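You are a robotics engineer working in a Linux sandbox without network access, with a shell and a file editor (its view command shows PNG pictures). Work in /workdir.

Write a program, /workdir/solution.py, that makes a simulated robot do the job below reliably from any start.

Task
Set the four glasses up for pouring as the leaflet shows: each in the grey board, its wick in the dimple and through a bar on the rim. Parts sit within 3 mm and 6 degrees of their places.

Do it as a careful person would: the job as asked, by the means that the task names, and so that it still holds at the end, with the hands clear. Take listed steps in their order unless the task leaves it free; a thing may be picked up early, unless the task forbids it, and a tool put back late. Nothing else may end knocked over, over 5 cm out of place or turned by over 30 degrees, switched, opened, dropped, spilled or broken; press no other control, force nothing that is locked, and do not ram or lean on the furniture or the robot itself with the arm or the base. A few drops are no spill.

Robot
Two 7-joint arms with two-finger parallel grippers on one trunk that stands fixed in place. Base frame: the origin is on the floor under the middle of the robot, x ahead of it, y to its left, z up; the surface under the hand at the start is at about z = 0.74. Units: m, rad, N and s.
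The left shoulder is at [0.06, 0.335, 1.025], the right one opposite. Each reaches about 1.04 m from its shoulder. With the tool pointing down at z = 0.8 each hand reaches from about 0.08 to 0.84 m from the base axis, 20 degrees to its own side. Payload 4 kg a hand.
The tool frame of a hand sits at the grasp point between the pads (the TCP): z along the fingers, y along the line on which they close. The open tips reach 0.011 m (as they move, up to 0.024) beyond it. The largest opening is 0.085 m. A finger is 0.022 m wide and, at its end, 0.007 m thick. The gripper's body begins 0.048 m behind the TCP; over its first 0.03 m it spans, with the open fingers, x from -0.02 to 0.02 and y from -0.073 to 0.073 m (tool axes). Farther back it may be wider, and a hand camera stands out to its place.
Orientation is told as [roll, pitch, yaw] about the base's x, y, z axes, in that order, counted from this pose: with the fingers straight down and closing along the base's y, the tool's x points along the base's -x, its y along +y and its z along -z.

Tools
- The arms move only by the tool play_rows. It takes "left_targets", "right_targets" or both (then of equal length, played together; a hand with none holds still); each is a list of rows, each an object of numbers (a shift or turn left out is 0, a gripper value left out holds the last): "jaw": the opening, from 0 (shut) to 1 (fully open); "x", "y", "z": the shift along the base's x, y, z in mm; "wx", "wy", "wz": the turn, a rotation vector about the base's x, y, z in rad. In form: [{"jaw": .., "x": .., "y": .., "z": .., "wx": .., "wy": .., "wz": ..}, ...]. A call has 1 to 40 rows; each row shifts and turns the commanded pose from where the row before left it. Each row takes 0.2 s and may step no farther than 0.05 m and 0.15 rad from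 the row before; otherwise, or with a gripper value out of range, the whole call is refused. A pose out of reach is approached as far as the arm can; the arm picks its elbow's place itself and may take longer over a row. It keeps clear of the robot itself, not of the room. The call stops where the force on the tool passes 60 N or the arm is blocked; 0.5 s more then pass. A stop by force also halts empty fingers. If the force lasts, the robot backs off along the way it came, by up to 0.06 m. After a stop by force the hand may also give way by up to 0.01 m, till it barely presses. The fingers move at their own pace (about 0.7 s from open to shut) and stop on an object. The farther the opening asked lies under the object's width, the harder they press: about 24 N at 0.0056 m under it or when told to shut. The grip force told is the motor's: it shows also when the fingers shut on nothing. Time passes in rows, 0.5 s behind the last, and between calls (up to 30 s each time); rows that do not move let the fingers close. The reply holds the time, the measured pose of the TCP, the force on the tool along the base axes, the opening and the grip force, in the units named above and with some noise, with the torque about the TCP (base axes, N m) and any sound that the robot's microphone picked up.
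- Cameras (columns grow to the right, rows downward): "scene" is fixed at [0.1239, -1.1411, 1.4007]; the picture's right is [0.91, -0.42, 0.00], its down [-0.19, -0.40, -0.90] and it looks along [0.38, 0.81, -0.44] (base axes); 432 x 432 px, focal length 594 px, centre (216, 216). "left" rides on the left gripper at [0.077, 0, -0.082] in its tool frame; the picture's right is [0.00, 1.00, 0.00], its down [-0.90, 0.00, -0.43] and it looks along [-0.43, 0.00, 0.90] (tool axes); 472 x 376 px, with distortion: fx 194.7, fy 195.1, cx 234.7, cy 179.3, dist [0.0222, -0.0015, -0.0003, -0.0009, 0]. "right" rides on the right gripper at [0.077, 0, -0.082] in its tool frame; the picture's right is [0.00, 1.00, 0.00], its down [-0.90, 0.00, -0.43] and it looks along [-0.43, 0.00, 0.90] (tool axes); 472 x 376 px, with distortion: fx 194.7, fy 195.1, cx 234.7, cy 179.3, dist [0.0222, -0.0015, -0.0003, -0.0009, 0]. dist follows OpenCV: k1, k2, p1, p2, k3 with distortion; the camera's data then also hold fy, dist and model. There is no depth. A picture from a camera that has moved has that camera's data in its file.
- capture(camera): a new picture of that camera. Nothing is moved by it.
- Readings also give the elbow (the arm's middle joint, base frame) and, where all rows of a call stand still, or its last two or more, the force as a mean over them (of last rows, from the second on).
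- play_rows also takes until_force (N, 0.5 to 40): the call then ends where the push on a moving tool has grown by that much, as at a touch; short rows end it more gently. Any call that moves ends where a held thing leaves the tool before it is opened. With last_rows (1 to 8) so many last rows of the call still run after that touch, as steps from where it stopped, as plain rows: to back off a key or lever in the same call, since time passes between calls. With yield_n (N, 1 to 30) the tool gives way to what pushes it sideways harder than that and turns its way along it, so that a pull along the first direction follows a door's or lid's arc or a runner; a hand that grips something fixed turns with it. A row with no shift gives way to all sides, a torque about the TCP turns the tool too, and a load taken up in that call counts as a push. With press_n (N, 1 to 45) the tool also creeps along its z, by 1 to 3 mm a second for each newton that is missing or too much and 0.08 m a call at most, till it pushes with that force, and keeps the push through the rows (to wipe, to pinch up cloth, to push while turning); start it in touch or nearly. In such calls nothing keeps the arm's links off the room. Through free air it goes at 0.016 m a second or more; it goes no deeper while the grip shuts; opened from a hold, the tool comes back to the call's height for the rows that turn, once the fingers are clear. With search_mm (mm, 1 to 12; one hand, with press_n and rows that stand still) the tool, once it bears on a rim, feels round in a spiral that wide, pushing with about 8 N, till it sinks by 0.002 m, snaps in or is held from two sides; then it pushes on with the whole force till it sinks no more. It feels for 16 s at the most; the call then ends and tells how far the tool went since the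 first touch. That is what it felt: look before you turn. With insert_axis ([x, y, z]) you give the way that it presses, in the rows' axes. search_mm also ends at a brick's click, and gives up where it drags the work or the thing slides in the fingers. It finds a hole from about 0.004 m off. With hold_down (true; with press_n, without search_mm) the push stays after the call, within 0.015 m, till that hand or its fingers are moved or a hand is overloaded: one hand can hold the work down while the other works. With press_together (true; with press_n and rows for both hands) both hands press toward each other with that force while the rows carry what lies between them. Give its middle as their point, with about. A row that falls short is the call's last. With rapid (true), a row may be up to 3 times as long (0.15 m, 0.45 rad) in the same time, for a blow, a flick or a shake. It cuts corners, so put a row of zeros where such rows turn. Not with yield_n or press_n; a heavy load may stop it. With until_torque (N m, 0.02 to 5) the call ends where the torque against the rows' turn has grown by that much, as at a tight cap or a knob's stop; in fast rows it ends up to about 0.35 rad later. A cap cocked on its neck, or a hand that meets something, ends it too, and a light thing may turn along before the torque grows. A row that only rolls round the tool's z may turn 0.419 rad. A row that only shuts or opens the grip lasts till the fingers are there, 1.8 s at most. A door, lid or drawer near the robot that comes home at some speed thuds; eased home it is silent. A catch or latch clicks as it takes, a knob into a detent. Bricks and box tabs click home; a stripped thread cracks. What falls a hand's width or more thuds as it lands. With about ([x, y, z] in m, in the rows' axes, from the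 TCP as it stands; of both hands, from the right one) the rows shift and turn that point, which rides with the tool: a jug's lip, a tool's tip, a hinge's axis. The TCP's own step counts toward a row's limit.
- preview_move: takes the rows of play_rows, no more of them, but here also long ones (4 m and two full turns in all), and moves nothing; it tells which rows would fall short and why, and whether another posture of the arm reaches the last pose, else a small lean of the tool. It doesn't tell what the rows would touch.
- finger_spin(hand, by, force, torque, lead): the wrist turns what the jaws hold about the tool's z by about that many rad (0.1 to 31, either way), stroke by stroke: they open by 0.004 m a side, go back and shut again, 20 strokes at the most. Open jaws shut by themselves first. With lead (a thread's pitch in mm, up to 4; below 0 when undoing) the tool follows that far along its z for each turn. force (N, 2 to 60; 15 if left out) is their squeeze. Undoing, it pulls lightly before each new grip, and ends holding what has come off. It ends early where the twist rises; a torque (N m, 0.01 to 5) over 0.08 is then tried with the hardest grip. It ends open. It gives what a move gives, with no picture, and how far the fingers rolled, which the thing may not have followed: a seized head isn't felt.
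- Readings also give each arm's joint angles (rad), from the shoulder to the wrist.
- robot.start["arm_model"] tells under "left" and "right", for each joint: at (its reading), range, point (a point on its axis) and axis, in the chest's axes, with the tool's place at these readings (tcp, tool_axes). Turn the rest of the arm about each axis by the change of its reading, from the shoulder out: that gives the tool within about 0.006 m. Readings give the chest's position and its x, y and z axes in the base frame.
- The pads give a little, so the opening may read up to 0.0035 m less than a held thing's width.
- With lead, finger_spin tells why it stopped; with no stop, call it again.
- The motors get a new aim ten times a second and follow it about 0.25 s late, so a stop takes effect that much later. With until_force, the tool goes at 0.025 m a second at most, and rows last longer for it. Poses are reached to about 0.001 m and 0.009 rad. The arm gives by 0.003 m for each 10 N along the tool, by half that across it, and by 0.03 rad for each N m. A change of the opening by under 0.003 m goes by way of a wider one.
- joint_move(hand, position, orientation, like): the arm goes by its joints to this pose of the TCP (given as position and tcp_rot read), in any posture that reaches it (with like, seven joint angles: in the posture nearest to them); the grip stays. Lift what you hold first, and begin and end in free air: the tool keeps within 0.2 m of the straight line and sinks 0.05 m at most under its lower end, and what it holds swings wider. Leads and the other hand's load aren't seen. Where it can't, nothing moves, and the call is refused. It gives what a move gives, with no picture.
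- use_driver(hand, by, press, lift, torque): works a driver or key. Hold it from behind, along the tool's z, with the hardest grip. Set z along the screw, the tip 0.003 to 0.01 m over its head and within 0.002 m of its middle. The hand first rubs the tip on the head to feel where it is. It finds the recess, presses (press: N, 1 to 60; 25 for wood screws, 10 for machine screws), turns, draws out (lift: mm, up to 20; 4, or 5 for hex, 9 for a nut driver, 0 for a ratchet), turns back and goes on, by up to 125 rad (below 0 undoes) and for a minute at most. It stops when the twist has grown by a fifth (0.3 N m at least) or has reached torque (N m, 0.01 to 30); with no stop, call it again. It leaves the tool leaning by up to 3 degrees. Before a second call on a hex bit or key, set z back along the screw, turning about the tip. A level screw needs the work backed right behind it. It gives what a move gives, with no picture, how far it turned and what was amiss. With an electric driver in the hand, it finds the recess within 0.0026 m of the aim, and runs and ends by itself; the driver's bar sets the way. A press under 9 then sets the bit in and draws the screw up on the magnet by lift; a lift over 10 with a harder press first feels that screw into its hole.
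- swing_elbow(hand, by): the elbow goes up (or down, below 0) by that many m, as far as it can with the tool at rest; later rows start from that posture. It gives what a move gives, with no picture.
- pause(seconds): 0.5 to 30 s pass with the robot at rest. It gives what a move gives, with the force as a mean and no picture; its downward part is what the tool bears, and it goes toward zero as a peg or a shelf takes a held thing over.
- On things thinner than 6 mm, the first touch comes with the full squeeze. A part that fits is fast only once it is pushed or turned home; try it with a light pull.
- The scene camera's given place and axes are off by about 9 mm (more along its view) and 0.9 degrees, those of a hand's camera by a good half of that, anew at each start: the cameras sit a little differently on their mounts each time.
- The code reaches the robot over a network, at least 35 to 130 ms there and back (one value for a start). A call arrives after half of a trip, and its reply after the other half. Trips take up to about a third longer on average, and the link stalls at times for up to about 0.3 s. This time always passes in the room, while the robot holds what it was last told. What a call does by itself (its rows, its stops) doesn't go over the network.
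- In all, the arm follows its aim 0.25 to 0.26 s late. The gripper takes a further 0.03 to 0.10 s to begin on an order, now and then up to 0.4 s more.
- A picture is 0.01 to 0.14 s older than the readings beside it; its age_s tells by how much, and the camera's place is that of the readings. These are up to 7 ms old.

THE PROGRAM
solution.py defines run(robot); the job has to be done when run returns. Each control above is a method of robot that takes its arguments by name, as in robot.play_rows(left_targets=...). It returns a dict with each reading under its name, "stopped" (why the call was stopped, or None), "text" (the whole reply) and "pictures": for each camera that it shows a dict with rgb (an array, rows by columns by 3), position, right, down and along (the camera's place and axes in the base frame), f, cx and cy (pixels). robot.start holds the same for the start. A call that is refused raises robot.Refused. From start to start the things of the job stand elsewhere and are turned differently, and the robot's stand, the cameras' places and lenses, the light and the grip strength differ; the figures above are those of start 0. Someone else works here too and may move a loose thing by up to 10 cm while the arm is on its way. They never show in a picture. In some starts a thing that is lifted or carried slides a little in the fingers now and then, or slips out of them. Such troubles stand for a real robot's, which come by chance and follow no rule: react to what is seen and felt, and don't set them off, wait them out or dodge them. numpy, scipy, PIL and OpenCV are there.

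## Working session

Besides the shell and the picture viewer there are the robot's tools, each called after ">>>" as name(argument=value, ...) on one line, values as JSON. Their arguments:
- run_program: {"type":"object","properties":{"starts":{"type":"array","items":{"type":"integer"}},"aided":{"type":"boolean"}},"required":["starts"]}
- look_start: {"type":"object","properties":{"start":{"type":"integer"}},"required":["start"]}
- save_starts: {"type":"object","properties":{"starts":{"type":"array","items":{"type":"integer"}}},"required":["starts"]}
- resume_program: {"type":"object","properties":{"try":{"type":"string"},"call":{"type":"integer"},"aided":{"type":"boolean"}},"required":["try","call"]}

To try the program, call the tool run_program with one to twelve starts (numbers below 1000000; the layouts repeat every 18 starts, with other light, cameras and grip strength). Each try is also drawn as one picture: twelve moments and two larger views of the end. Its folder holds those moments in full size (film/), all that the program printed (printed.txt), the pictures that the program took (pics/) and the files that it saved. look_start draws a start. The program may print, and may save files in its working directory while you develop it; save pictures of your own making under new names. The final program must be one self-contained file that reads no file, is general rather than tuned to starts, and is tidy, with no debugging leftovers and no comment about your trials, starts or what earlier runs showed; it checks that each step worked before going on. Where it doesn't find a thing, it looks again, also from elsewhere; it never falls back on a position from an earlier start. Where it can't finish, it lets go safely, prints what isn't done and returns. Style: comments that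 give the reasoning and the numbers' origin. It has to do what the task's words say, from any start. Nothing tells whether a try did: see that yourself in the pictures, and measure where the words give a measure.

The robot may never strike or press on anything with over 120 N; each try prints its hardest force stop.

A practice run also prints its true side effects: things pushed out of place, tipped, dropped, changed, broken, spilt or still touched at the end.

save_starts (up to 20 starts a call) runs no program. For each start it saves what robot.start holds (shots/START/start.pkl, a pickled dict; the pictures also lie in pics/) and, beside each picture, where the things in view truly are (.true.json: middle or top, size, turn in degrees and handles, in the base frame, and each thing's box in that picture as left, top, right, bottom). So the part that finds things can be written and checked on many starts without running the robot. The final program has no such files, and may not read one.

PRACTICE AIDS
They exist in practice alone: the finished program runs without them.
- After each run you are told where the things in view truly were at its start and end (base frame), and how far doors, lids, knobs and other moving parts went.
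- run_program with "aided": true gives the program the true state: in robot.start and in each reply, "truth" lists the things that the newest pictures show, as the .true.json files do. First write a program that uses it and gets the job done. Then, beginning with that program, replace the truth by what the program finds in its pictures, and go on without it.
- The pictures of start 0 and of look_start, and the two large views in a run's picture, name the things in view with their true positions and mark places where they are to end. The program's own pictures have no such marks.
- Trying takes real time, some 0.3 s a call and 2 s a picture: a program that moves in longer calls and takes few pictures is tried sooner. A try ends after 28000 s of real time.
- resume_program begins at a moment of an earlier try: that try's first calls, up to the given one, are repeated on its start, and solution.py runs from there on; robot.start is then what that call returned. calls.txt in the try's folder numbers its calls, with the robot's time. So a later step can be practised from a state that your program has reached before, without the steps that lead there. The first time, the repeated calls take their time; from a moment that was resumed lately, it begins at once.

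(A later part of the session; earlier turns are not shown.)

```bash
cd /workdir; ls; ls src; wc -l src/*.py solution.py; cmp solution.py old/cand_040.py && echo same; grep -n "SURE" src/*.py
```

```text
__pycache__
build.sh
cases
dev
dump.py
old
pics
runs
shots
solution.py
src
start0
v
a_base.py
b_view.py
c_fit.py
d_map.py
d_stray.py
e_arm.py
f_bench.py
g_plan.py
h_hand.py
i_job.py
   175 src/a_base.py
   104 src/b_view.py
   223 src/c_fit.py
   100 src/d_map.py
    80 src/d_stray.py
   149 src/e_arm.py
   157 src/f_bench.py
   154 src/g_plan.py
   209 src/h_hand.py
   246 src/i_job.py
  1597 solution.py
  3194 total
same
src/c_fit.py:12:SURE = dict(board=0.2, amber=0.35, frosted=0.35, held=0.5, seated=0.09, wick=0.2, stub=0.4, bar=0.33, stray=0.3)
src/f_bench.py:70:        if quality < SURE["board"]:
src/f_bench.py:77:        if quality < SURE[slot.kind]:
src/f_bench.py:88:        if quality < SURE["seated"]:
src/f_bench.py:93:        if quality < SURE["stub"]:
src/f_bench.py:99:        if quality > SURE["bar"] and norm(pose.p - seat.p) < 0.0025 and abs(wrap(pose.yaw - seat.yaw)) < 5 * DEG:
src/f_bench.py:121:            if quality > SURE[kind] and apart and upright and self.missing(kind):
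src/f_bench.py:146:                                                fit(views, kind, thing.pose, flat(0.002))[1] > SURE[kind]):
src/h_hand.py:91:        if quality < SURE["stray" if thing.astray else thing.kind]:
src/h_hand.py:147:        if quality < SURE["held" if kind in ORDER else kind]:
src/i_job.py:64:            if quality > SURE["stray"]:
```

```bash
cd /workdir; cat src/a_base.py src/c_fit.py
```

```text
"""Sets four candle glasses up for pouring as the leaflet shows: glasses into the board, wicks in, bars on.

All places come from the right hand's camera, which is first calibrated on the board's outline. The parts are found
in top views that are pieced together from a survey, and measured by fitting their known shapes to the pictures.
A part is measured again from above, between the open fingers and in the grip; it is put down by touch, and looked
at once more when the hand has left it. A failed check raises Trouble: the hand puts its load down, the table is
surveyed anew, fallen parts are stood up, and the job goes on from what is then seen to be done.

Units are m, rad, N and s; places are in the base frame unless said otherwise.
"""
import functools
import itertools

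import cv2
import numpy as np
from scipy import ndimage, optimize
from scipy.spatial.transform import Rotation

DEG = np.pi / 180
X, Y, UP = np.eye(3)
TABLE = 0.74                                    # height of the table top, as given

# The kit's measures. A size is length, width and height.
BOARD = (0.330, 0.092, 0.025)
SOCKETS = (-0.12, -0.04, 0.04, 0.12)            # from the board's middle, left to right as the robot sees them
SOCKET_FLOOR = 0.012                            # over the table
GLASS = (0.050, 0.050, 0.058)
RIM_RADIUS = 0.0232                             # to the middle of the wall
DIMPLE_FLOOR, DIMPLE_DEPTH = 0.004, 0.002       # over the glass's foot; under its inner bottom
WICK = (0.003, 0.003, 0.095)                    # the stem, from the tab's underside
TAB, TAB_RADIUS = 0.001, 0.0075                 # the metal disc on which a wick stands
REST = (0.170, 0.040, 0.013)                    # the wooden strip in which the wicks wait
POCKETS = (-0.063, -0.021, 0.021, 0.063)        # from the rest's middle
POCKET_FLOOR = 0.008                            # over the table
BAR = (0.068, 0.018, 0.015)
BAR_FEET, BAR_SPAN = 0.006, 0.054               # the feet's height, and the room for the rim between them
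LEAFLET = (0.42, 0.20, 0.265)
SIZES = dict(board=BOARD, amber=GLASS, frosted=GLASS, wick=WICK, rest=REST, bar=BAR, leaflet=LEAFLET)
ORDER = ("amber", "frosted", "frosted", "amber")        # the glasses in the leaflet's second step
COUNTS = dict(amber=2, frosted=2, wick=4, bar=4)
NAMES = dict(amber="amber glass", frosted="frosted glass", wick="wick", bar="bar")


# ----------------------------------------------------------------------------------------------------- geometry

def turn(vector):
    return Rotation.from_rotvec(vector).as_matrix()


def wrap(angle):
    return (angle + np.pi) % (2 * np.pi) - np.pi


def ramp(value, low, high):
    """A soft threshold: 0 at low and beyond, 1 at high and beyond."""
    return np.clip((value - low) / (high - low), 0, 1)


def norm(vector):
    return np.linalg.norm(vector, axis=-1)


def unit(vector):
    return vector / norm(vector)[..., None]


def grid(*axes):
    return np.stack(np.meshgrid(*axes, indexing="ij"), -1)


def circle(count):
    phases = np.arange(count) * 2 * np.pi / count
    return np.c_[np.cos(phases), np.sin(phases), np.zeros(count)]


class Pose:
    """Where a frame lies: its origin p and its axes, the columns of R. Calling it maps points out of that frame."""

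    def __init__(self, p=(0, 0, 0), R=np.eye(3)):
        self.p, self.R = np.array(p, float), R

    def __matmul__(self, other):
        return Pose(self.p + self.R @ other.p, self.R @ other.R)

    def __call__(self, points):
        return np.asarray(points) @ self.R.T + self.p

    def inverse(self):
        return Pose(-self.R.T @ self.p, self.R.T)

    def shifted(self, by):
        return Pose(self.p + by, self.R)

    @property
    def yaw(self):
        return np.arctan2(self.R[1, 0], self.R[0, 0])

    @property
    def tilt(self):
        return np.arccos(np.clip(self.R[2, 2], -1, 1))


def fingertip(gap):
    """How far the tips reach beyond the TCP: they swing on an arc from the given 24 mm (shut) to 11 mm (open)."""
    return np.interp(gap, [0, 0.02, 0.04, 0.06, 0.07, 0.085], [0.024, 0.0236, 0.0218, 0.0183, 0.0158, 0.011])


def hand_boxes(gap):
    """The hand as boxes ((x0, x1), (y0, y1), (z0, z1)) in the tool frame; the first ten show in its own pictures.

    The fingers' ends, the body's front and the camera's place are given; the rest is measured on pictures of the hand.
    """
    tip, half = fingertip(gap), gap / 2
    finger = [((-0.011, 0.011), (half, half + 0.007), (tip - 0.008, tip)),
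              ((-0.011, 0.011), (half, half + 0.014), (tip - 0.034, tip - 0.008)),
              ((-0.016, 0.016), (half, half + 0.033), (tip - 0.056, tip - 0.036)),
              ((-0.020, 0.020), (half, half / 2 + 0.052), (-0.095, tip - 0.058)),
              ((-0.020, 0.020), (0, 0.045), (-0.095, -0.048))]
    mirrored = [(x, (-y[1], -y[0]), z) for x, y, z in finger]
    camera = ((0.064, 0.097), (-0.014, 0.014), (-0.115, -0.084))
    body = [((-0.057, 0.038), (-0.03, 0.03), (-0.16, -0.083)),
            ((-0.040, 0.077), (-0.047, 0.047), (-0.17, -0.143)),
            ((-0.050, 0.050), (-0.05, 0.05), (-0.30, -0.22))]
    return finger + mirrored + [camera] + body


def box_points(box, spacing=0.008):
    """Points along a box's edges."""
    axes = [np.linspace(low, high, int(np.ceil((high - low) / spacing)) + 1) for low, high in box]
    points = grid(*axes).reshape(-1, 3)
    return points[np.isclose(points[:, :, None], box).any(2).sum(1) >= 2]


@functools.lru_cache(None)
def hand_points(gap):
    """The hand as a cloud of points, denser on the fingers, which come closest to things."""
    return np.vstack([box_points(box, 0.007 if box[2][1] > -0.03 else 0.012) for box in hand_boxes(gap)])


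@functools.lru_cache(None)
def pieces(kind):
    """A thing as convex pieces, each a cloud of points in its frame."""
    length, width, height = SIZES[kind]
    if kind in ORDER:
        return [np.vstack([circle(32) * width / 2 + UP * z for z in np.linspace(0, height, 4)])]
    if kind == "wick":
        stem = [circle(4) * 0.002 + UP * z for z in np.linspace(0, height, 9)]
        return [circle(8) * TAB_RADIUS] + [np.vstack(pair) for pair in zip(stem, stem[1:])]
    if kind == "leaflet":
        # It leans back by 25 degrees, so it is taken in slices, and the hand may pass over its foot.
        fronts = [((z - 0.01) * np.tan(25 * DEG) - width / 2, z) for z in np.arange(0.01, height + 0.01, 0.01)]
        return [grid([-length / 2, length / 2], [front, width / 2], [z]).reshape(-1, 3) for front, z in fronts]
    spans = [((-length / 2, length / 2), (0, height))]
    if kind == "bar":
        spans = [((-length / 2, length / 2), (BAR_FEET, height)), ((-length / 2, -BAR_SPAN / 2), (0, BAR_FEET)),
                 ((BAR_SPAN / 2, length / 2), (0, BAR_FEET))]
    return [box_points((x, (-width / 2, width / 2), z)) for x, z in spans]


class Trouble(Exception):
    """A step did not go as planned."""


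class Thing:
    """Something on the table. Its frame lies in the middle of its foot, z up and x along its length.

    A part is astray if it has to be stood up or moved into the open before it can be used.
    """

    def __init__(self, kind, pose, astray=False):
        self.kind, self.pose, self.size, self.astray = kind, pose, np.array(SIZES[kind]), astray

    @property
    def middle(self):
        return self.pose(UP * self.size[2] / 2)


# ----------------------------------------------------------------------------------- fitting shapes to pictures
#
# A probe is a weighted sum of a layer's values at a few points of a thing's frame, which is about 1 where the picture
# shows what the thing would show there. Probes come in sets: (layer, points by weight and probe, weights).

# The least quality of fit at which a thing counts as seen. In plain view things fit with 0.5 to 0.7, and a place
# where they are not with 0.1 to 0.2. Less is asked of what is partly hidden: the board by glasses and fingers,
# a seated glass by the board and its bar, a held wick's tab by the stem. More is asked of a held glass, since the
# dark fingers can pass for part of a rim.
SURE = dict(board=0.2, amber=0.35, frosted=0.35, held=0.5, seated=0.09, wick=0.2, stub=0.4, bar=0.33, stray=0.3)
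# The layer in which all of a thing's faces differ from its surroundings, and about half that difference.
OUTLINES = dict(board=("warm", -0.15), amber=("red", 0.1), frosted=("b", 0.15), bar=("blue", -0.1))


def step_probes(layer, points, normals, reach, contrast):
    """Probes for an edge: the layer is higher inside than outside (lower, if contrast is negative)."""
    return layer, np.stack([points - normals * reach, points + normals * reach]), np.array([1, -1]) / contrast


def ridge_probes(layer, points, normals, reach, contrast):
    """Probes for a line: the layer is higher on it than beside it (lower, if contrast is negative)."""
    spots = np.stack([points, points - normals * reach, points + normals * reach])
    return layer, spots, np.array([1, -0.5, -0.5]) / contrast


def rectangle(size):
    """Points on the sides of a box's top, 8 mm apart and away from the corners, and their outward normals."""
    points, normals = [], []
    for out, along in ((0, 1), (1, 0)):
        places = np.linspace(-0.5, 0.5, max(5, round(size[along] / 0.008))) * (size[along] - 0.008)
        for sign, place in itertools.product((-1, 1), places):
            normals.append(sign * np.eye(3)[out])
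            points.append(normals[-1] * size[out] / 2 + np.eye(3)[along] * place + UP * size[2])
    return np.array(points), np.array(normals)


def outline(kind, eye, count):
    """Points on a thing's outline as seen from eye, and the outward normals there; all in the thing's frame."""
    ahead = UP * SIZES[kind][2] / 2 - eye
    across = np.linalg.svd(ahead[None])[2][1:].T
    cones = []      # for each piece, the planes from the eye through the edges of its outline
    for piece in pieces(kind):
        shadow = (piece - eye) @ across / ((piece - eye) @ ahead)[:, None]
        hull = cv2.convexHull(shadow.astype(np.float32), returnPoints=False)[:, 0]
        starts, ends = piece[hull], piece[np.roll(hull, -1)]
        normals = np.cross(starts - eye, ends - eye)
        normals *= (np.sign(normals @ (eye - piece.mean(0))) / norm(normals))[:, None]
        cones.append((starts, ends, normals, norm(shadow[hull] - shadow[np.roll(hull, -1)])))
    starts, ends, normals, lengths = map(np.concatenate, zip(*cones))
    evenly = (np.arange(count) + 0.5) / count * lengths.sum()
    places = np.interp(evenly, np.r_[0, lengths.cumsum()], np.arange(len(lengths) + 1))
    edge = places.astype(int)
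    points, normals = starts[edge] + (ends - starts)[edge] * (places % 1)[:, None], normals[edge]
    # Where one piece lies in front of another, its edge is no part of the outline.
    covered = np.any([((points + normals * 0.001 - eye) @ cone[2].T).max(1) < 0 for cone in cones], 0)
    return points[~covered], normals[~covered]


def outline_probes(kind, view, pose):
    """Probes for a thing in any attitude. They reach 1.5 px to either side, just beyond the lens's blur."""
    eye = pose.inverse()(view.camera.p)
    layer, contrast = OUTLINES[kind]
    points, normals = outline(kind, eye, 100 if kind == "board" else 60)
    return [step_probes(layer, points, normals, 1.5 * norm(eye) / view.focal[0], contrast)]


def upright_probes(kind, view, pose):
    """Probes for the sharpest marks of an upright thing: a glass's rim and foot, a wick's tab, a wooden top."""
    eye = pose.inverse()(view.camera.p)
    pixel = norm(eye - UP * SIZES[kind][2] * (kind != "wick")) / view.focal[0]      # its width at the mark
    if kind in ORDER:
        ring = circle(48)
        contrast = 0.1 if kind == "frosted" else -0.1
        rim = ridge_probes("b", ring * RIM_RADIUS + UP * GLASS[2], ring, 0.0015 + 1.7 * pixel, contrast)
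        near = ring[(ring @ eye > 0.035) & (ring @ eye > 0.5 * norm(eye[:2]))]      # the foot shows on this side only
        layer, contrast = ("b", 0.15) if kind == "frosted" else ("red", 0.08)
        return [rim, step_probes(layer, near * GLASS[0] / 2, near, 2.5 * pixel, contrast)]
    if kind == "wick":
        ring = circle(24)
        return [step_probes(layer, ring * TAB_RADIUS + UP * TAB, ring, 1.5 * pixel, contrast)
                for layer, contrast in (("b", 0.4), ("blue", 0.15))]
    if kind == "board":
        return outline_probes(kind, view, pose)
    return [step_probes("yellow", *rectangle(SIZES[kind]), 1.5 * pixel, 0.1)]


def stem_probes(view, pose, heights):
    """Probes for a wick's stem at those heights."""
    eye = pose.inverse()(view.camera.p)
    pixel = norm(eye - UP * heights.mean()) / view.focal[0]
    return ridge_probes("thin", heights[:, None] * UP, unit(np.cross(UP, eye)), WICK[0] / 2 + 2 * pixel, 0.4)


def stub_probes(kind, view, pose):
    """The end of a wick that shows above a bar, whose top is 63 mm over the tab."""
    return [stem_probes(view, pose, np.linspace(0.072, SIZES[kind][2] - 0.001, 16))]


def tab_probes(view, pose):
    """A tab mirrors light or dark, but unlike the wick's other end it is wide. One diameter shows from anywhere."""
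    across = unit(np.cross(UP, pose.inverse()(view.camera.p)))
    points = np.outer(np.r_[np.linspace(-0.006, -0.004, 6), np.linspace(0.004, 0.006, 6)], across)
    return "speck", np.stack([points, unit(points) * 0.011]) + UP * TAB / 2, np.array([1, -1]) / 0.15


def end_probes(kind, view, pose):
    """Tells the ends of a lying glass apart: an amber one's closed end looks paler, a frosted one's open end."""
    ring, contrast = circle(12) * 0.012, 0.1 if kind == "amber" else -0.1
    facing = abs(pose.inverse()(view.camera.p)[2] - GLASS[2] / 2) > 0.07 and pose.tilt > 60 * DEG
    return [("b", np.stack([ring, ring + UP * GLASS[2]]), np.array([1, -1]) / contrast)] if facing else []


def stray_probes(kind, view, pose):
    """Probes for a part in any attitude. A line that goes on beyond a wick's ends counts against it."""
    if kind == "bar":
        return outline_probes(kind, view, pose)
    if kind in ORDER:
        return outline_probes(kind, view, pose) + end_probes(kind, view, pose)
    heights = np.linspace(0.011, WICK[2] - 0.001, 36)
    layer, inner, weights = stem_probes(view, pose, heights)
    outer = stem_probes(view, pose, np.where(heights > WICK[2] / 2, 2 * WICK[2] + 0.001 - heights, -heights))[1]
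    return [(layer, np.vstack([inner, outer]), np.r_[weights, -weights]), tab_probes(view, pose)]


def agreement(view, probes, turns, shifts, held):
    """For many poses at once: each probe's verdict, NaN where it is hidden. None exceeds 1, so no glint decides."""
    layer, spots, weights = probes
    values = view.read(layer, np.einsum("mij,knj->mkni", turns, spots, optimize=True) + shifts[:, None, None], held)
    signal = np.einsum("mkn,k->mn", values, weights)
    return signal / (1 + abs(signal))


def fit(views, kind, guess, spans, held=False, model=upright_probes):
    """The pose near guess that best explains the pictures, and its quality: the probes' mean verdict.

    spans tell how far to search in three shifts and three turns, along the base's axes or, for a held part, the
    tool's. The search tries random poses, and then round after round new ones that spread as the 16 best do.
    """
    frame = views[0].tool @ Pose(UP * 0.012) if held else Pose(guess.p)     # a held part would turn about the pads
    local = frame.inverse() @ guess
    tests = [(view, probes) for view in views for probes in model(kind, view, guess)]
    free = np.flatnonzero(spans)
    random = np.random.default_rng(0)
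    samples = random.uniform(-1, 1, (1200, len(free)))
    samples[0] = 0
    for _ in range(12):
        moves = np.zeros((len(samples), 6))
        moves[:, free] = samples * np.array(spans)[free]
        turned = frame.R @ turn(moves[:, 3:])
        turns, shifts = turned @ local.R, frame(moves[:, :3]) + turned @ local.p
        verdicts = np.hstack([agreement(view, probes, turns, shifts, held) for view, probes in tests])
        # Up to half of the probes may be hidden without loss. Among equal poses, the one nearest to guess wins.
        scores = np.nansum(verdicts, 1) / np.maximum(np.isfinite(verdicts).sum(1), 0.5 * verdicts.shape[1])
        ranks = np.argsort(0.01 * (samples ** 2).sum(1) - scores)[:16]
        best, offsets = ranks[0], samples[ranks] - samples[ranks[0]]
        samples = np.vstack([samples[best], samples[best] + random.normal(0, 0.3, (160, len(ranks))) @ offsets])
        samples = samples.clip(-1.5, 1.5)
    return Pose(shifts[best], turns[best]), scores[best]


def flat(shift, yaw=0):
    """The spans of a search in which a part stays on the ground."""
    return [shift, shift, 0, 0, 0, yaw]


def shows_top(views, pose):
    """A bar's top is evenly lit, to 3 %, but for its hole. Its side and underside vary by 8 % and more."""
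    points = grid(np.linspace(-0.03, 0.03, 31), np.linspace(-0.005, 0.005, 6), [BAR[2]]).reshape(-1, 3)
    points = pose(points[norm(points[:, :2]) > 0.0045])
    return any(view.read("light", points).std() < 0.055 for view in views)


def calibrate(views, board):
    """The camera's true pose in the frame of its given one, from the board's outline in many views.

    That pose and the board's place and yaw are solved for together, so that all rays to the edges meet the board's.
    """
    points, normals = rectangle(BOARD)
    points = points - UP * 0.001        # the edge shows about this much under the top

    def poses(state):
        return Pose(state[:3], turn(state[3:6])), board @ Pose([*state[6:8], 0], turn(UP * state[8]))

    def edges(view, pose, reach):
        """Which edge points are seen between board and table, and the rays to them in the camera's frame."""
        offsets = np.linspace(-reach, reach, 41)
        spots, outward = pose(points), normals @ pose.R.T
        profiles = view.read("warm", spots[:, None] + offsets[:, None] * outward[:, None])
        slopes = ndimage.gaussian_filter1d(profiles, 0.0006 / (offsets[1] - offsets[0]), order=1, axis=1)
        # On the sides that face the camera, the board's flank lies between its top and the table.
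        usable = np.isfinite(slopes).all(1) & (((view.camera.p - spots) * outward).sum(1) < 0)
        slopes = np.nan_to_num(slopes)
        peak = np.maximum(slopes - 0.6 * slopes.max(1, keepdims=True), 0) + 1e-12
        found = spots + outward * (peak @ offsets / peak.sum(1))[:, None]
        usable &= view.read("board", found - outward * 0.005) > 0.5
        usable &= view.read("table", found + outward * 0.005) > 0.5
        return usable, view.camera.inverse()(found[usable])

    def misses(state, sightings):
        """By how many pixels each ray misses its edge."""
        mount, pose = poses(state)
        errors = []
        for view, (usable, rays) in zip(views, sightings):
            camera = pose.inverse() @ view.nominal @ mount
            way = rays @ camera.R.T
            hits = camera.p + way * ((points[0, 2] - camera.p[2]) / way[:, 2])[:, None]
            errors.append(((hits - points[usable]) * normals[usable]).sum(1) / norm(rays) * view.focal[0])
        return np.concatenate(errors)

    state = np.zeros(9)
    for reach in (0.02, 0.008, 0.005, 0.005):       # the given pose may put an edge 15 mm off
        for view in views:
            view.remount(poses(state)[0])
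        sightings = [edges(view, poses(state)[1], reach) for view in views]
        if sum(len(rays) for _, rays in sightings) < 150:       # a view of the whole board gives about 50
            raise Trouble("too little of the board's outline shows")
        result = optimize.least_squares(misses, state, args=(sightings,), loss="soft_l1", f_scale=0.2, x_scale=1e-3)
        state = result.x
    if np.median(abs(result.fun)) > 0.5:            # an edge is measured to about 0.1 px
        raise Trouble("the views of the board do not agree")
    return poses(state)[0]
```

```bash
cd /workdir; cat src/f_bench.py src/i_job.py
```

```text
# ----------------------------------------------------------------------------------------- what is on the table

class Slot:
    """A socket of the board, and those of its parts that have been seen to sit right."""

    def __init__(self, along, kind):
        self.along, self.kind = along, kind
        self.glass = self.wick = self.bar = None
        self.failures = 0

    def lacks(self):
        return [part for part in ("glass", "wick", "bar") if getattr(self, part) is None]


class Bench:
    """The fixtures, the loose parts and the slots, as the newest pictures show them."""

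    def __init__(self):
        self.board = None
        self.inland = self.room = None      # maps: how far it is to the table's edge; to that or anything unknown
        self.fixtures, self.loose = [], []
        self.slots = [Slot(along, kind) for along, kind in zip(SOCKETS, ORDER)]

    def things(self, *but):
        """All that is known to be on the table, but those."""
        placed = [thing for slot in self.slots for thing in (slot.glass, slot.wick, slot.bar) if thing]
        return [thing for thing in self.fixtures + self.loose + placed if thing not in but]

    def missing(self, kind):
        return COUNTS[kind] - sum(thing.kind == kind for thing in self.things())

    def socket(self, slot):
        """Where the slot's glass is to stand."""
        return self.board.pose @ Pose([slot.along, 0, SOCKET_FLOOR])

    def dimple(self, slot):
        """Where its wick is to stand."""
        return Pose(slot.glass.pose(UP * DIMPLE_FLOOR))

    def bar_seat(self, slot):
        """Where its bar is to lie: on the rim and, as the leaflet shows it, across the board.

        The glass may stand 1 mm off its socket's middle. Halfway between the two, the bar is close to both.
        """
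        middle = (slot.glass.pose.p + self.socket(slot).p) / 2
        return Pose(middle + UP * (GLASS[2] - BAR_FEET), self.board.pose.R @ turn(UP * np.pi / 2))

    def find_fixtures(self, views):
        """Finds the table's edge, the board, the leaflet and the wicks' rest. Their x axes point to the right."""
        bare, grey = bare_table(views), mosaic(views, "board", TABLE + BOARD[2])
        self.inland = self.room = table_top(views)
        # Four glasses hide half of the board's grey, so little is asked of this match.
        boards = matches(grey, self.inland > 0, "board", range(-180, 0, 3), 0.25)
        if not boards:
            raise Trouble("the board does not show")
        # The leaflet stands at the back of the table and faces the robot.
        leaflets = matches((1 - bare) * (1 - grey), CELLS[..., 0] > 0.6, "leaflet", range(-136, -44, 2), 0.6)
        # Pockets and wicks take a quarter from the rest's score; two bars in a row would score 0.5.
        rests = matches(mosaic(views, "wood", TABLE + REST[2]), self.inland > 0, "rest", range(-180, 0, 4), 0.55)
        self.board = Thing("board", boards[0])
        found = [self.board] + [Thing("leaflet", pose) for pose in leaflets[:1]]
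        found += [Thing("rest", fit(views, "rest", pose, flat(0.004, 0.05))[0]) for pose in rests[:1]]
        # An obstacle that does not show this time is still kept clear of.
        self.fixtures = list({thing.kind: thing for thing in self.fixtures + found}.values())

    def measure_board(self, views, spans):
        pose, quality = fit(views, "board", self.board.pose, spans)
        if quality < SURE["board"]:
            raise Trouble("the board is not where it was")
        self.board.pose = pose

    def measure_glass(self, slot, view):
        """A glass has about 1 mm of play in its socket, which is more than the tab has in the dimple."""
        pose, quality = fit([view], slot.kind, slot.glass.pose, flat(0.005))
        if quality < SURE[slot.kind]:
            raise Trouble("a glass in the board is not where it was")
        slot.glass.pose = pose

    def read_slot(self, slot, views):
        """Finds out what sits right in a slot. Seen from two sides, a part at a wrong height does not fit."""
        pose, quality = fit(views, slot.kind, self.socket(slot), flat(0.002))
        # When its wick went in, the glass was measured from close above, which is better than this.
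        if slot.wick and norm(pose.p - slot.glass.pose.p) < 0.004:
            pose = slot.glass.pose
        slot.glass = slot.wick = slot.bar = None
        if quality < SURE["seated"]:
            return
        slot.glass = Thing(slot.kind, pose)
        # The stem is on the glass's axis above a bar's height only if the tab lies flat in the dimple.
        pose, quality = fit(views, "wick", self.dimple(slot), [0, 0, 0, 0.04, 0.04, 0], model=stub_probes)
        if quality < SURE["stub"]:
            return
        slot.wick = Thing("wick", pose)
        seat = self.bar_seat(slot)
        pose, quality = fit(views, "bar", seat, flat(0.004, 0.15))
        # The task allows 3 mm and 6 degrees; the rest is left for the error of measuring.
        if quality > SURE["bar"] and norm(pose.p - seat.p) < 0.0025 and abs(wrap(pose.yaw - seat.yaw)) < 5 * DEG:
            slot.bar = Thing("bar", pose)

    def find_upright(self, views):
        """Finds the parts that stand as they should, on the table or in the wicks' rest."""
        # Wicks are too thin for the map, so they are sought in the pockets and where they were stood up.
        wicks = [thing.pose.p for thing in self.loose if thing.kind == "wick" and not thing.astray]
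        wicks += [thing.pose([along, 0, POCKET_FLOOR]) for thing in self.fixtures if thing.kind == "rest"
                  for along in POCKETS]
        seeds = [("wick", Pose(foot), flat(0.004)) for foot in wicks]
        free = (self.inland > -0.004) & Relief(self.fixtures).clear(0.006)
        for kind in ("amber", "frosted"):
            # A glass shows its colour at all heights, so the map tells its place only roughly.
            glass = mosaic(views, kind, TABLE + 0.6 * GLASS[2])
            seeds += [(kind, pose, flat(0.015)) for pose in matches(glass, free, kind, [0], 0.35)]
        wood = mosaic(views, "wood", TABLE + BAR[2])
        seeds += [("bar", pose, flat(0.004, 0.1)) for pose in matches(wood, free, "bar", np.arange(0, 180, 7.5), 0.5)]
        fits = [(kind, *fit(nearest(views, guess.p), kind, guess, spans)) for kind, guess, spans in seeds]
        self.loose = []
        for kind, pose, quality in sorted(fits, key=lambda entry: -entry[2]):
            apart = all(norm((thing.pose.p - pose.p)[:2]) > 2 * TAB_RADIUS for thing in self.loose)
            upright = kind != "bar" or shows_top(views, pose)
            if quality > SURE[kind] and apart and upright and self.missing(kind):
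                self.loose.append(Thing(kind, pose))
        # Whatever is neither table nor a known thing with its shadow is kept away from.
        explained = (bare_table(views) > 0.3) | ~Relief(self.things()).clear(0.012)
        self.room = ndimage.distance_transform_edt(explained & (self.inland > 0)) * CELL

    def hunches(self, views, kind, dismissed, near=None):
        """Where a part that is not accounted for may be: anywhere over the table, or near that point."""
        # The leaflet has pictures of all the parts on it.
        allowed = (self.inland > 0) & Relief([thing for thing in self.fixtures if thing.kind == "leaflet"]).clear(0.02)
        corners = CELLS[allowed].min(0), CELLS[allowed].max(0)
        low, high, pitch = (*corners, 2 * CELL) if near is None else (near - 0.08, near + 0.08, CELL)
        # A wick that stands on the board is the highest that a part can reach.
        low[2], high[2] = TABLE, TABLE + BOARD[2] + WICK[2]
        # Any part may lie on the board, and a wick in a glass.
        see_through = ("board", *ORDER) if kind == "wick" else ("board",)
        known = [thing for thing in self.things() if thing.kind not in see_through]
        return hunches(views, kind, known + dismissed, allowed, low, high, pitch)

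    def add_stray(self, kind, pose, views):
        """A part that has landed upright on the table and away from the board can be used as it is."""
        thing = Thing(kind, settle(kind, pose))
        standing = thing.pose.tilt < DEG and thing.pose.p[2] < TABLE + 0.001
        # Glass and bar have much the same outline when upside down, but then no rim or smooth top shows.
        if standing and kind != "wick" and not (shows_top(views, thing.pose) if kind == "bar" else
                                                fit(views, kind, thing.pose, flat(0.002))[1] > SURE[kind]):
            thing.pose, standing = grounded(kind, thing.middle, thing.pose.R @ LIES[kind][2]), False
        x, y, _ = self.board.pose.inverse()(thing.middle)
        thing.astray = not standing or outside(x, y, "board") < 0.02       # room for a finger
        self.loose.append(thing)

    def free_spots(self, thing, near):
        """Places on the bare table, nearest first and 24 mm apart, with room for the part and the open fingers."""
        radius = thing.size.max() / 2 + 0.024
        free = (self.room > radius) & Relief(self.things(thing)).clear(radius)
        spots = CELLS[::12, ::12][free[::12, ::12]] + UP * TABLE
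        return spots[np.argsort(norm(spots - near))]


# ------------------------------------------------------------------------------------------------------ the job

# Hand places from which the camera sees the whole table, each part from two places or more.
SURVEY = ((0.46, -0.45), (0.46, -0.19), (0.46, 0.07), (0.68, 0.06), (0.68, -0.19), (0.68, -0.45))
# Azimuth, lean, place along the board and height over the table. Turning the hand about
# tells a fault of the camera's seat from a fault of the board's place.
CALIBRATION = ((0, 20, 0, 0.24), (-60, 10, 0.06, 0.27), (0, 5, -0.04, 0.25), (80, 10, 0, 0.26),
               (120, -5, 0.04, 0.27), (40, 25, -0.05, 0.25))
AROUND = ((-0.11, 0), (-0.02, 0.12), (0.09, 0), (-0.02, -0.12))      # camera places round a suspect
TRIES = 6           # setbacks in a row, after which a slot is left as it is
ROUNDS = 30         # setbacks in all


class Job:
    """The right hand does the job, so only its camera is calibrated. The left brings it what it cannot reach."""

    def __init__(self, robot):
        self.bench, self.calibrated = Bench(), False
        self.setbacks = (Trouble, robot.Refused, ValueError)        # the last if a spoilt picture leaves nothing to fit
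        self.right, self.left = (Hand(Arm(robot, side), self.bench) for side in ("right", "left"))
        self.hand, self.arm = self.right, self.right.arm

    def change_to(self, hand):
        """Only one hand is over the table at a time."""
        if hand is not self.hand:
            self.hand.arm.go_home()
            self.hand.arm.park()
            self.hand = hand
            hand.arm.go_home()

    def survey(self, count):
        """Looks the whole table over, each time from slightly other places."""
        arm, bench = self.arm, self.bench
        arm.go_home()
        offset = turn(UP * 2.4 * count) @ X * 0.025 * (count > 0)       # 2.4 rad, the golden angle, never repeats
        views = []
        for place in SURVEY:
            arm.move(Pose(np.r_[place, HOME[2]] + offset, arm.home.R), gap=FULL_GAP)
            views.append(arm.look())
        if not self.calibrated:
            self.calibrate_camera(views)
        bench.find_fixtures(views)
        if len(bench.fixtures) < 3 and count < 2:       # what three surveys do not show is not there
            raise Trouble("the leaflet or the wicks' rest does not show")
        bench.measure_board(views, flat(0.01, 0.04))       # the map is good to a few cells and degrees
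        if count:
            self.inspect(*bench.slots)
        bench.find_upright(views)
        for kind in ("amber", "frosted", "bar", "wick"):        # the large first, as they would mislead about the small
            self.find_strays(kind, views)

    def find_strays(self, kind, views):
        """Takes a close look, from four sides, at each place where a missing part may be."""
        bench, dismissed = self.bench, []
        while bench.missing(kind) and len(dismissed) < 3:       # after that, a new survey is the better bet
            guesses = bench.hunches(views, kind, dismissed)
            if not guesses:
                return
            suspect = Thing(kind, guesses[0])
            close = [self.hand.look_from(np.r_[suspect.middle[:2] + offset, 0.995]) for offset in AROUND]
            pose, quality = fit_stray(close, kind, bench.hunches(close, kind, dismissed, suspect.middle) + guesses)
            if quality > SURE["stray"]:
                bench.add_stray(kind, pose, close)
            else:
                dismissed.append(suspect)

    def set_upright(self, thing):
        """Stands a fallen, hemmed-in or far part up in the open, if one of the hands can grip it."""
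        for _ in range(4):      # at worst: out of a corner, upside down to its side, stood up; one to spare
            moves = ((hand, hand.righting_move(thing)) for hand in (self.right, self.left))
            hand, move = next((entry for entry in moves if entry[1]), (None, None))
            if not move:
                return
            grasp, goal = move
            self.change_to(hand)
            hand.pick(thing, grasp)
            hand.put_on_table(goal)
            self.change_to(self.right)
            thing.pose = settle(thing.kind, goal)
            thing.astray = thing.pose.tilt > DEG
            if not thing.astray:
                return

    def calibrate_camera(self, views):
        """The camera sits some 5 mm and half a degree off its given place, far more than the parts allow."""
        arm, bench = self.arm, self.bench
        arm.table_colour = table_colour(views)
        for view in views:
            view.classify(arm.table_colour)
        bench.find_fixtures(views)
        close = [self.hand.look_from(bench.board.pose([along, 0, height]), azimuth * DEG, lean * DEG)
                 for azimuth, lean, along, height in CALIBRATION]
        arm.mount = calibrate(views + close, bench.board.pose)
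        for view in views:
            view.remount(arm.mount)
        self.calibrated = True

    def inspect(self, *slots):
        """Looks at each slot from both sides, at a slant at which the wick's end stands out beside a bar."""
        for slot in slots:
            eyes = [self.bench.socket(slot).p + [-0.05, side, 0.24] for side in (-0.12, 0.12)]
            eyes.sort(key=lambda eye: norm(eye - self.arm.tool.p))
            self.bench.read_slot(slot, [self.hand.look_from(eye) for eye in eyes])

    def fetch(self, kind, goals, *beside):
        """Picks up the loose part of that kind that is easiest to take to one of the goals; returns that goal.

        At the goal, the fingers may come close to the things beside.
        """
        hand, parts = self.hand, [thing for thing in self.bench.loose if thing.kind == kind]
        for out_of_reach in [None] + parts:
            if out_of_reach:
                self.set_upright(out_of_reach)
            plans = [(*hand.planner(part).plan(part, grasps(kind), goals, hand.planner(part, *beside)), part)
                     for part in parts if not part.astray]
            cost, grasp, goal, part = min(plans, key=cost_of, default=(np.inf, None, None, None))
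            if cost < np.inf:
                hand.pick(part, grasp)
                return goal
        raise Trouble(f"no {NAMES[kind]} shows within reach")

    def seat_glass(self, slot):
        """Brings a glass to 3 mm over the board, then feels it down to the socket's floor, 13 mm lower."""
        hand, bench = self.hand, self.bench
        goal = self.fetch(slot.kind, all_round(bench.socket(slot)))
        # A glass that has slid half out of the fingers may tilt; it can still be seated if a new grip is no better.
        limit = 0.008 if slot.failures < 2 else 0.02
        hand.look_at_load(limit)
        hand.carry(goal)
        # This one view may not show the board's ends, so it may shift the board only by the survey's error.
        bench.measure_board([hand.look_at_load(limit)], flat(0.001))
        floor = bench.socket(slot).p
        hand.descend(floor + UP * (BOARD[2] - SOCKET_FLOOR + 0.003), 5)
        above = hand.touch_down(floor[2], 6, 0.003)
        # The socket has 1 mm of play, no more than the error of measuring, so the glass may land on its edge.
        if above > 0.003:
            self.arm.feel_for_hole(0.004, 6)
            hand.check_hold()
            above = hand.foot[2] - floor[2]
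        if above > 0.003:
            raise Trouble("the glass does not enter its socket")
        self.leave(slot, "glass")

    def hover(self, slot, goal, height, limit):
        """Brings the load between the slot's glass and its neighbour, where one picture shows load and rim.

        The bright tab also stands out there against the board.
        """
        hand, along = self.hand, self.bench.board.pose.R @ X
        toward_camera = (goal @ hand.in_hand.inverse()).R @ X @ along
        # A bar that is held by its ends would hide a glass that lies beyond it.
        side = -np.sign(toward_camera if hand.held.kind == "bar" and abs(toward_camera) > 0.7 else slot.along)
        hand.carry(goal.shifted(along * side * 0.04 - X * 0.014 + UP * height))
        self.bench.measure_glass(slot, hand.look_at_load(limit))

    def stand_wick(self, slot):
        """Stands a wick's tab in the dimple. Forces of 2 to 3 N are gentle, yet well over the noise of 0.5 N."""
        hand, bench = self.hand, self.bench
        self.hover(slot, self.fetch("wick", all_round(bench.dimple(slot))), GLASS[2] + 0.016, 0.002)
        floor = bench.dimple(slot).p
        hand.descend(floor + UP * (DIMPLE_DEPTH + 0.003), 3)
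        above = hand.touch_down(floor[2], 2, 0.001)
        if above < -0.002:      # it is held higher than was thought, so its height tells nothing
            self.arm.rub(0.002, 2.5)
        # The tab has 0.75 mm of play. If it has landed on the dimple's edge, it drops in as it is slid round.
        for radius in (0.001, 0.002, 0.003):
            if above > DIMPLE_DEPTH * 0.4:
                self.arm.rub(radius, 2.5)
                above = hand.foot[2] - floor[2]
        if above > DIMPLE_DEPTH * 0.4:
            raise Trouble("the tab does not find the dimple")
        self.leave(slot, "wick")

    def lay_bar(self, slot):
        """Threads a bar on the wick and lays it on the rim, aiming anew 3 mm before each of the two meets it."""
        hand, bench = self.hand, self.bench
        seat = bench.bar_seat(slot)
        wick_end = DIMPLE_FLOOR + WICK[2] - GLASS[2]        # over the rim
        goal = self.fetch("bar", [seat, seat @ Pose(R=turn(UP * np.pi))], slot.wick, slot.glass)
        self.hover(slot, goal, wick_end + 0.02, 0.004)
        seat = bench.bar_seat(slot).p
        # The countersink under the bar catches the wick's end from 3.5 mm off; the feet then go round the rim.
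        hand.descend(seat + UP * (wick_end + BAR_FEET + 0.003), 2.5)
        hand.descend(seat + UP * (BAR_FEET + 0.003), 2.5)
        above = hand.touch_down(seat[2], 3, 0.002)
        if above > BAR_FEET / 2:
            raise Trouble("the bar does not settle on the rim")
        # Let go from just above, the bar is centred once more, and the opening tips cannot catch inside the rim.
        self.arm.steer(hand.in_hand.p, seat + UP * (above + 0.0018))
        self.leave(slot, "bar")

    def leave(self, slot, part):
        """Lets the held part go in its slot, and looks whether it sits right."""
        self.bench.loose.remove(self.hand.held)
        setattr(slot, part, self.hand.held)
        self.hand.release()
        self.inspect(slot)
        if part in slot.lacks():
            raise Trouble(f"the {part} does not sit right")

    def fill_slots(self):
        """In the leaflet's order: all glasses, then all wicks, then all bars."""
        for part, step in (("glass", self.seat_glass), ("wick", self.stand_wick), ("bar", self.lay_bar)):
            for slot in self.bench.slots:
                if slot.lacks()[:1] == [part] and slot.failures < TRIES:
                    try:
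                        step(slot)
                    except self.setbacks:
                        slot.failures += 1
                        raise
                    slot.failures = 0
        self.inspect(*self.bench.slots[::-1])
        if any(slot.lacks() and slot.failures < TRIES for slot in self.bench.slots):
            raise Trouble("a part has left its place")

    def work(self):
        """After any setback the hand is freed and the table is looked at anew, so no stale knowledge is used."""
        for count in range(ROUNDS):
            try:
                self.hand.let_go()
                self.change_to(self.right)
                self.left.arm.park()
                self.survey(count)
                for thing in sorted(self.bench.loose, key=lambda thing: -thing.middle[2]):      # the upper ones first
                    if thing.astray:
                        self.set_upright(thing)
                self.fill_slots()
                break
            except self.setbacks as trouble:
                print("Setback:", trouble)
        try:
            self.hand.let_go()
            self.hand.arm.go_home()
        except self.setbacks as trouble:
            print("The hand could not withdraw:", trouble)


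def run(robot):
    """Does the job, and says what is left undone."""
    job = Job(robot)
    job.work()
    undone = [f"socket {number} from the left lacks its {', '.join(slot.lacks())}"
              for number, slot in enumerate(job.bench.slots, 1) if slot.lacks()]
    print("Not done: " + "; ".join(undone) if undone else "All four glasses are set up.")
```

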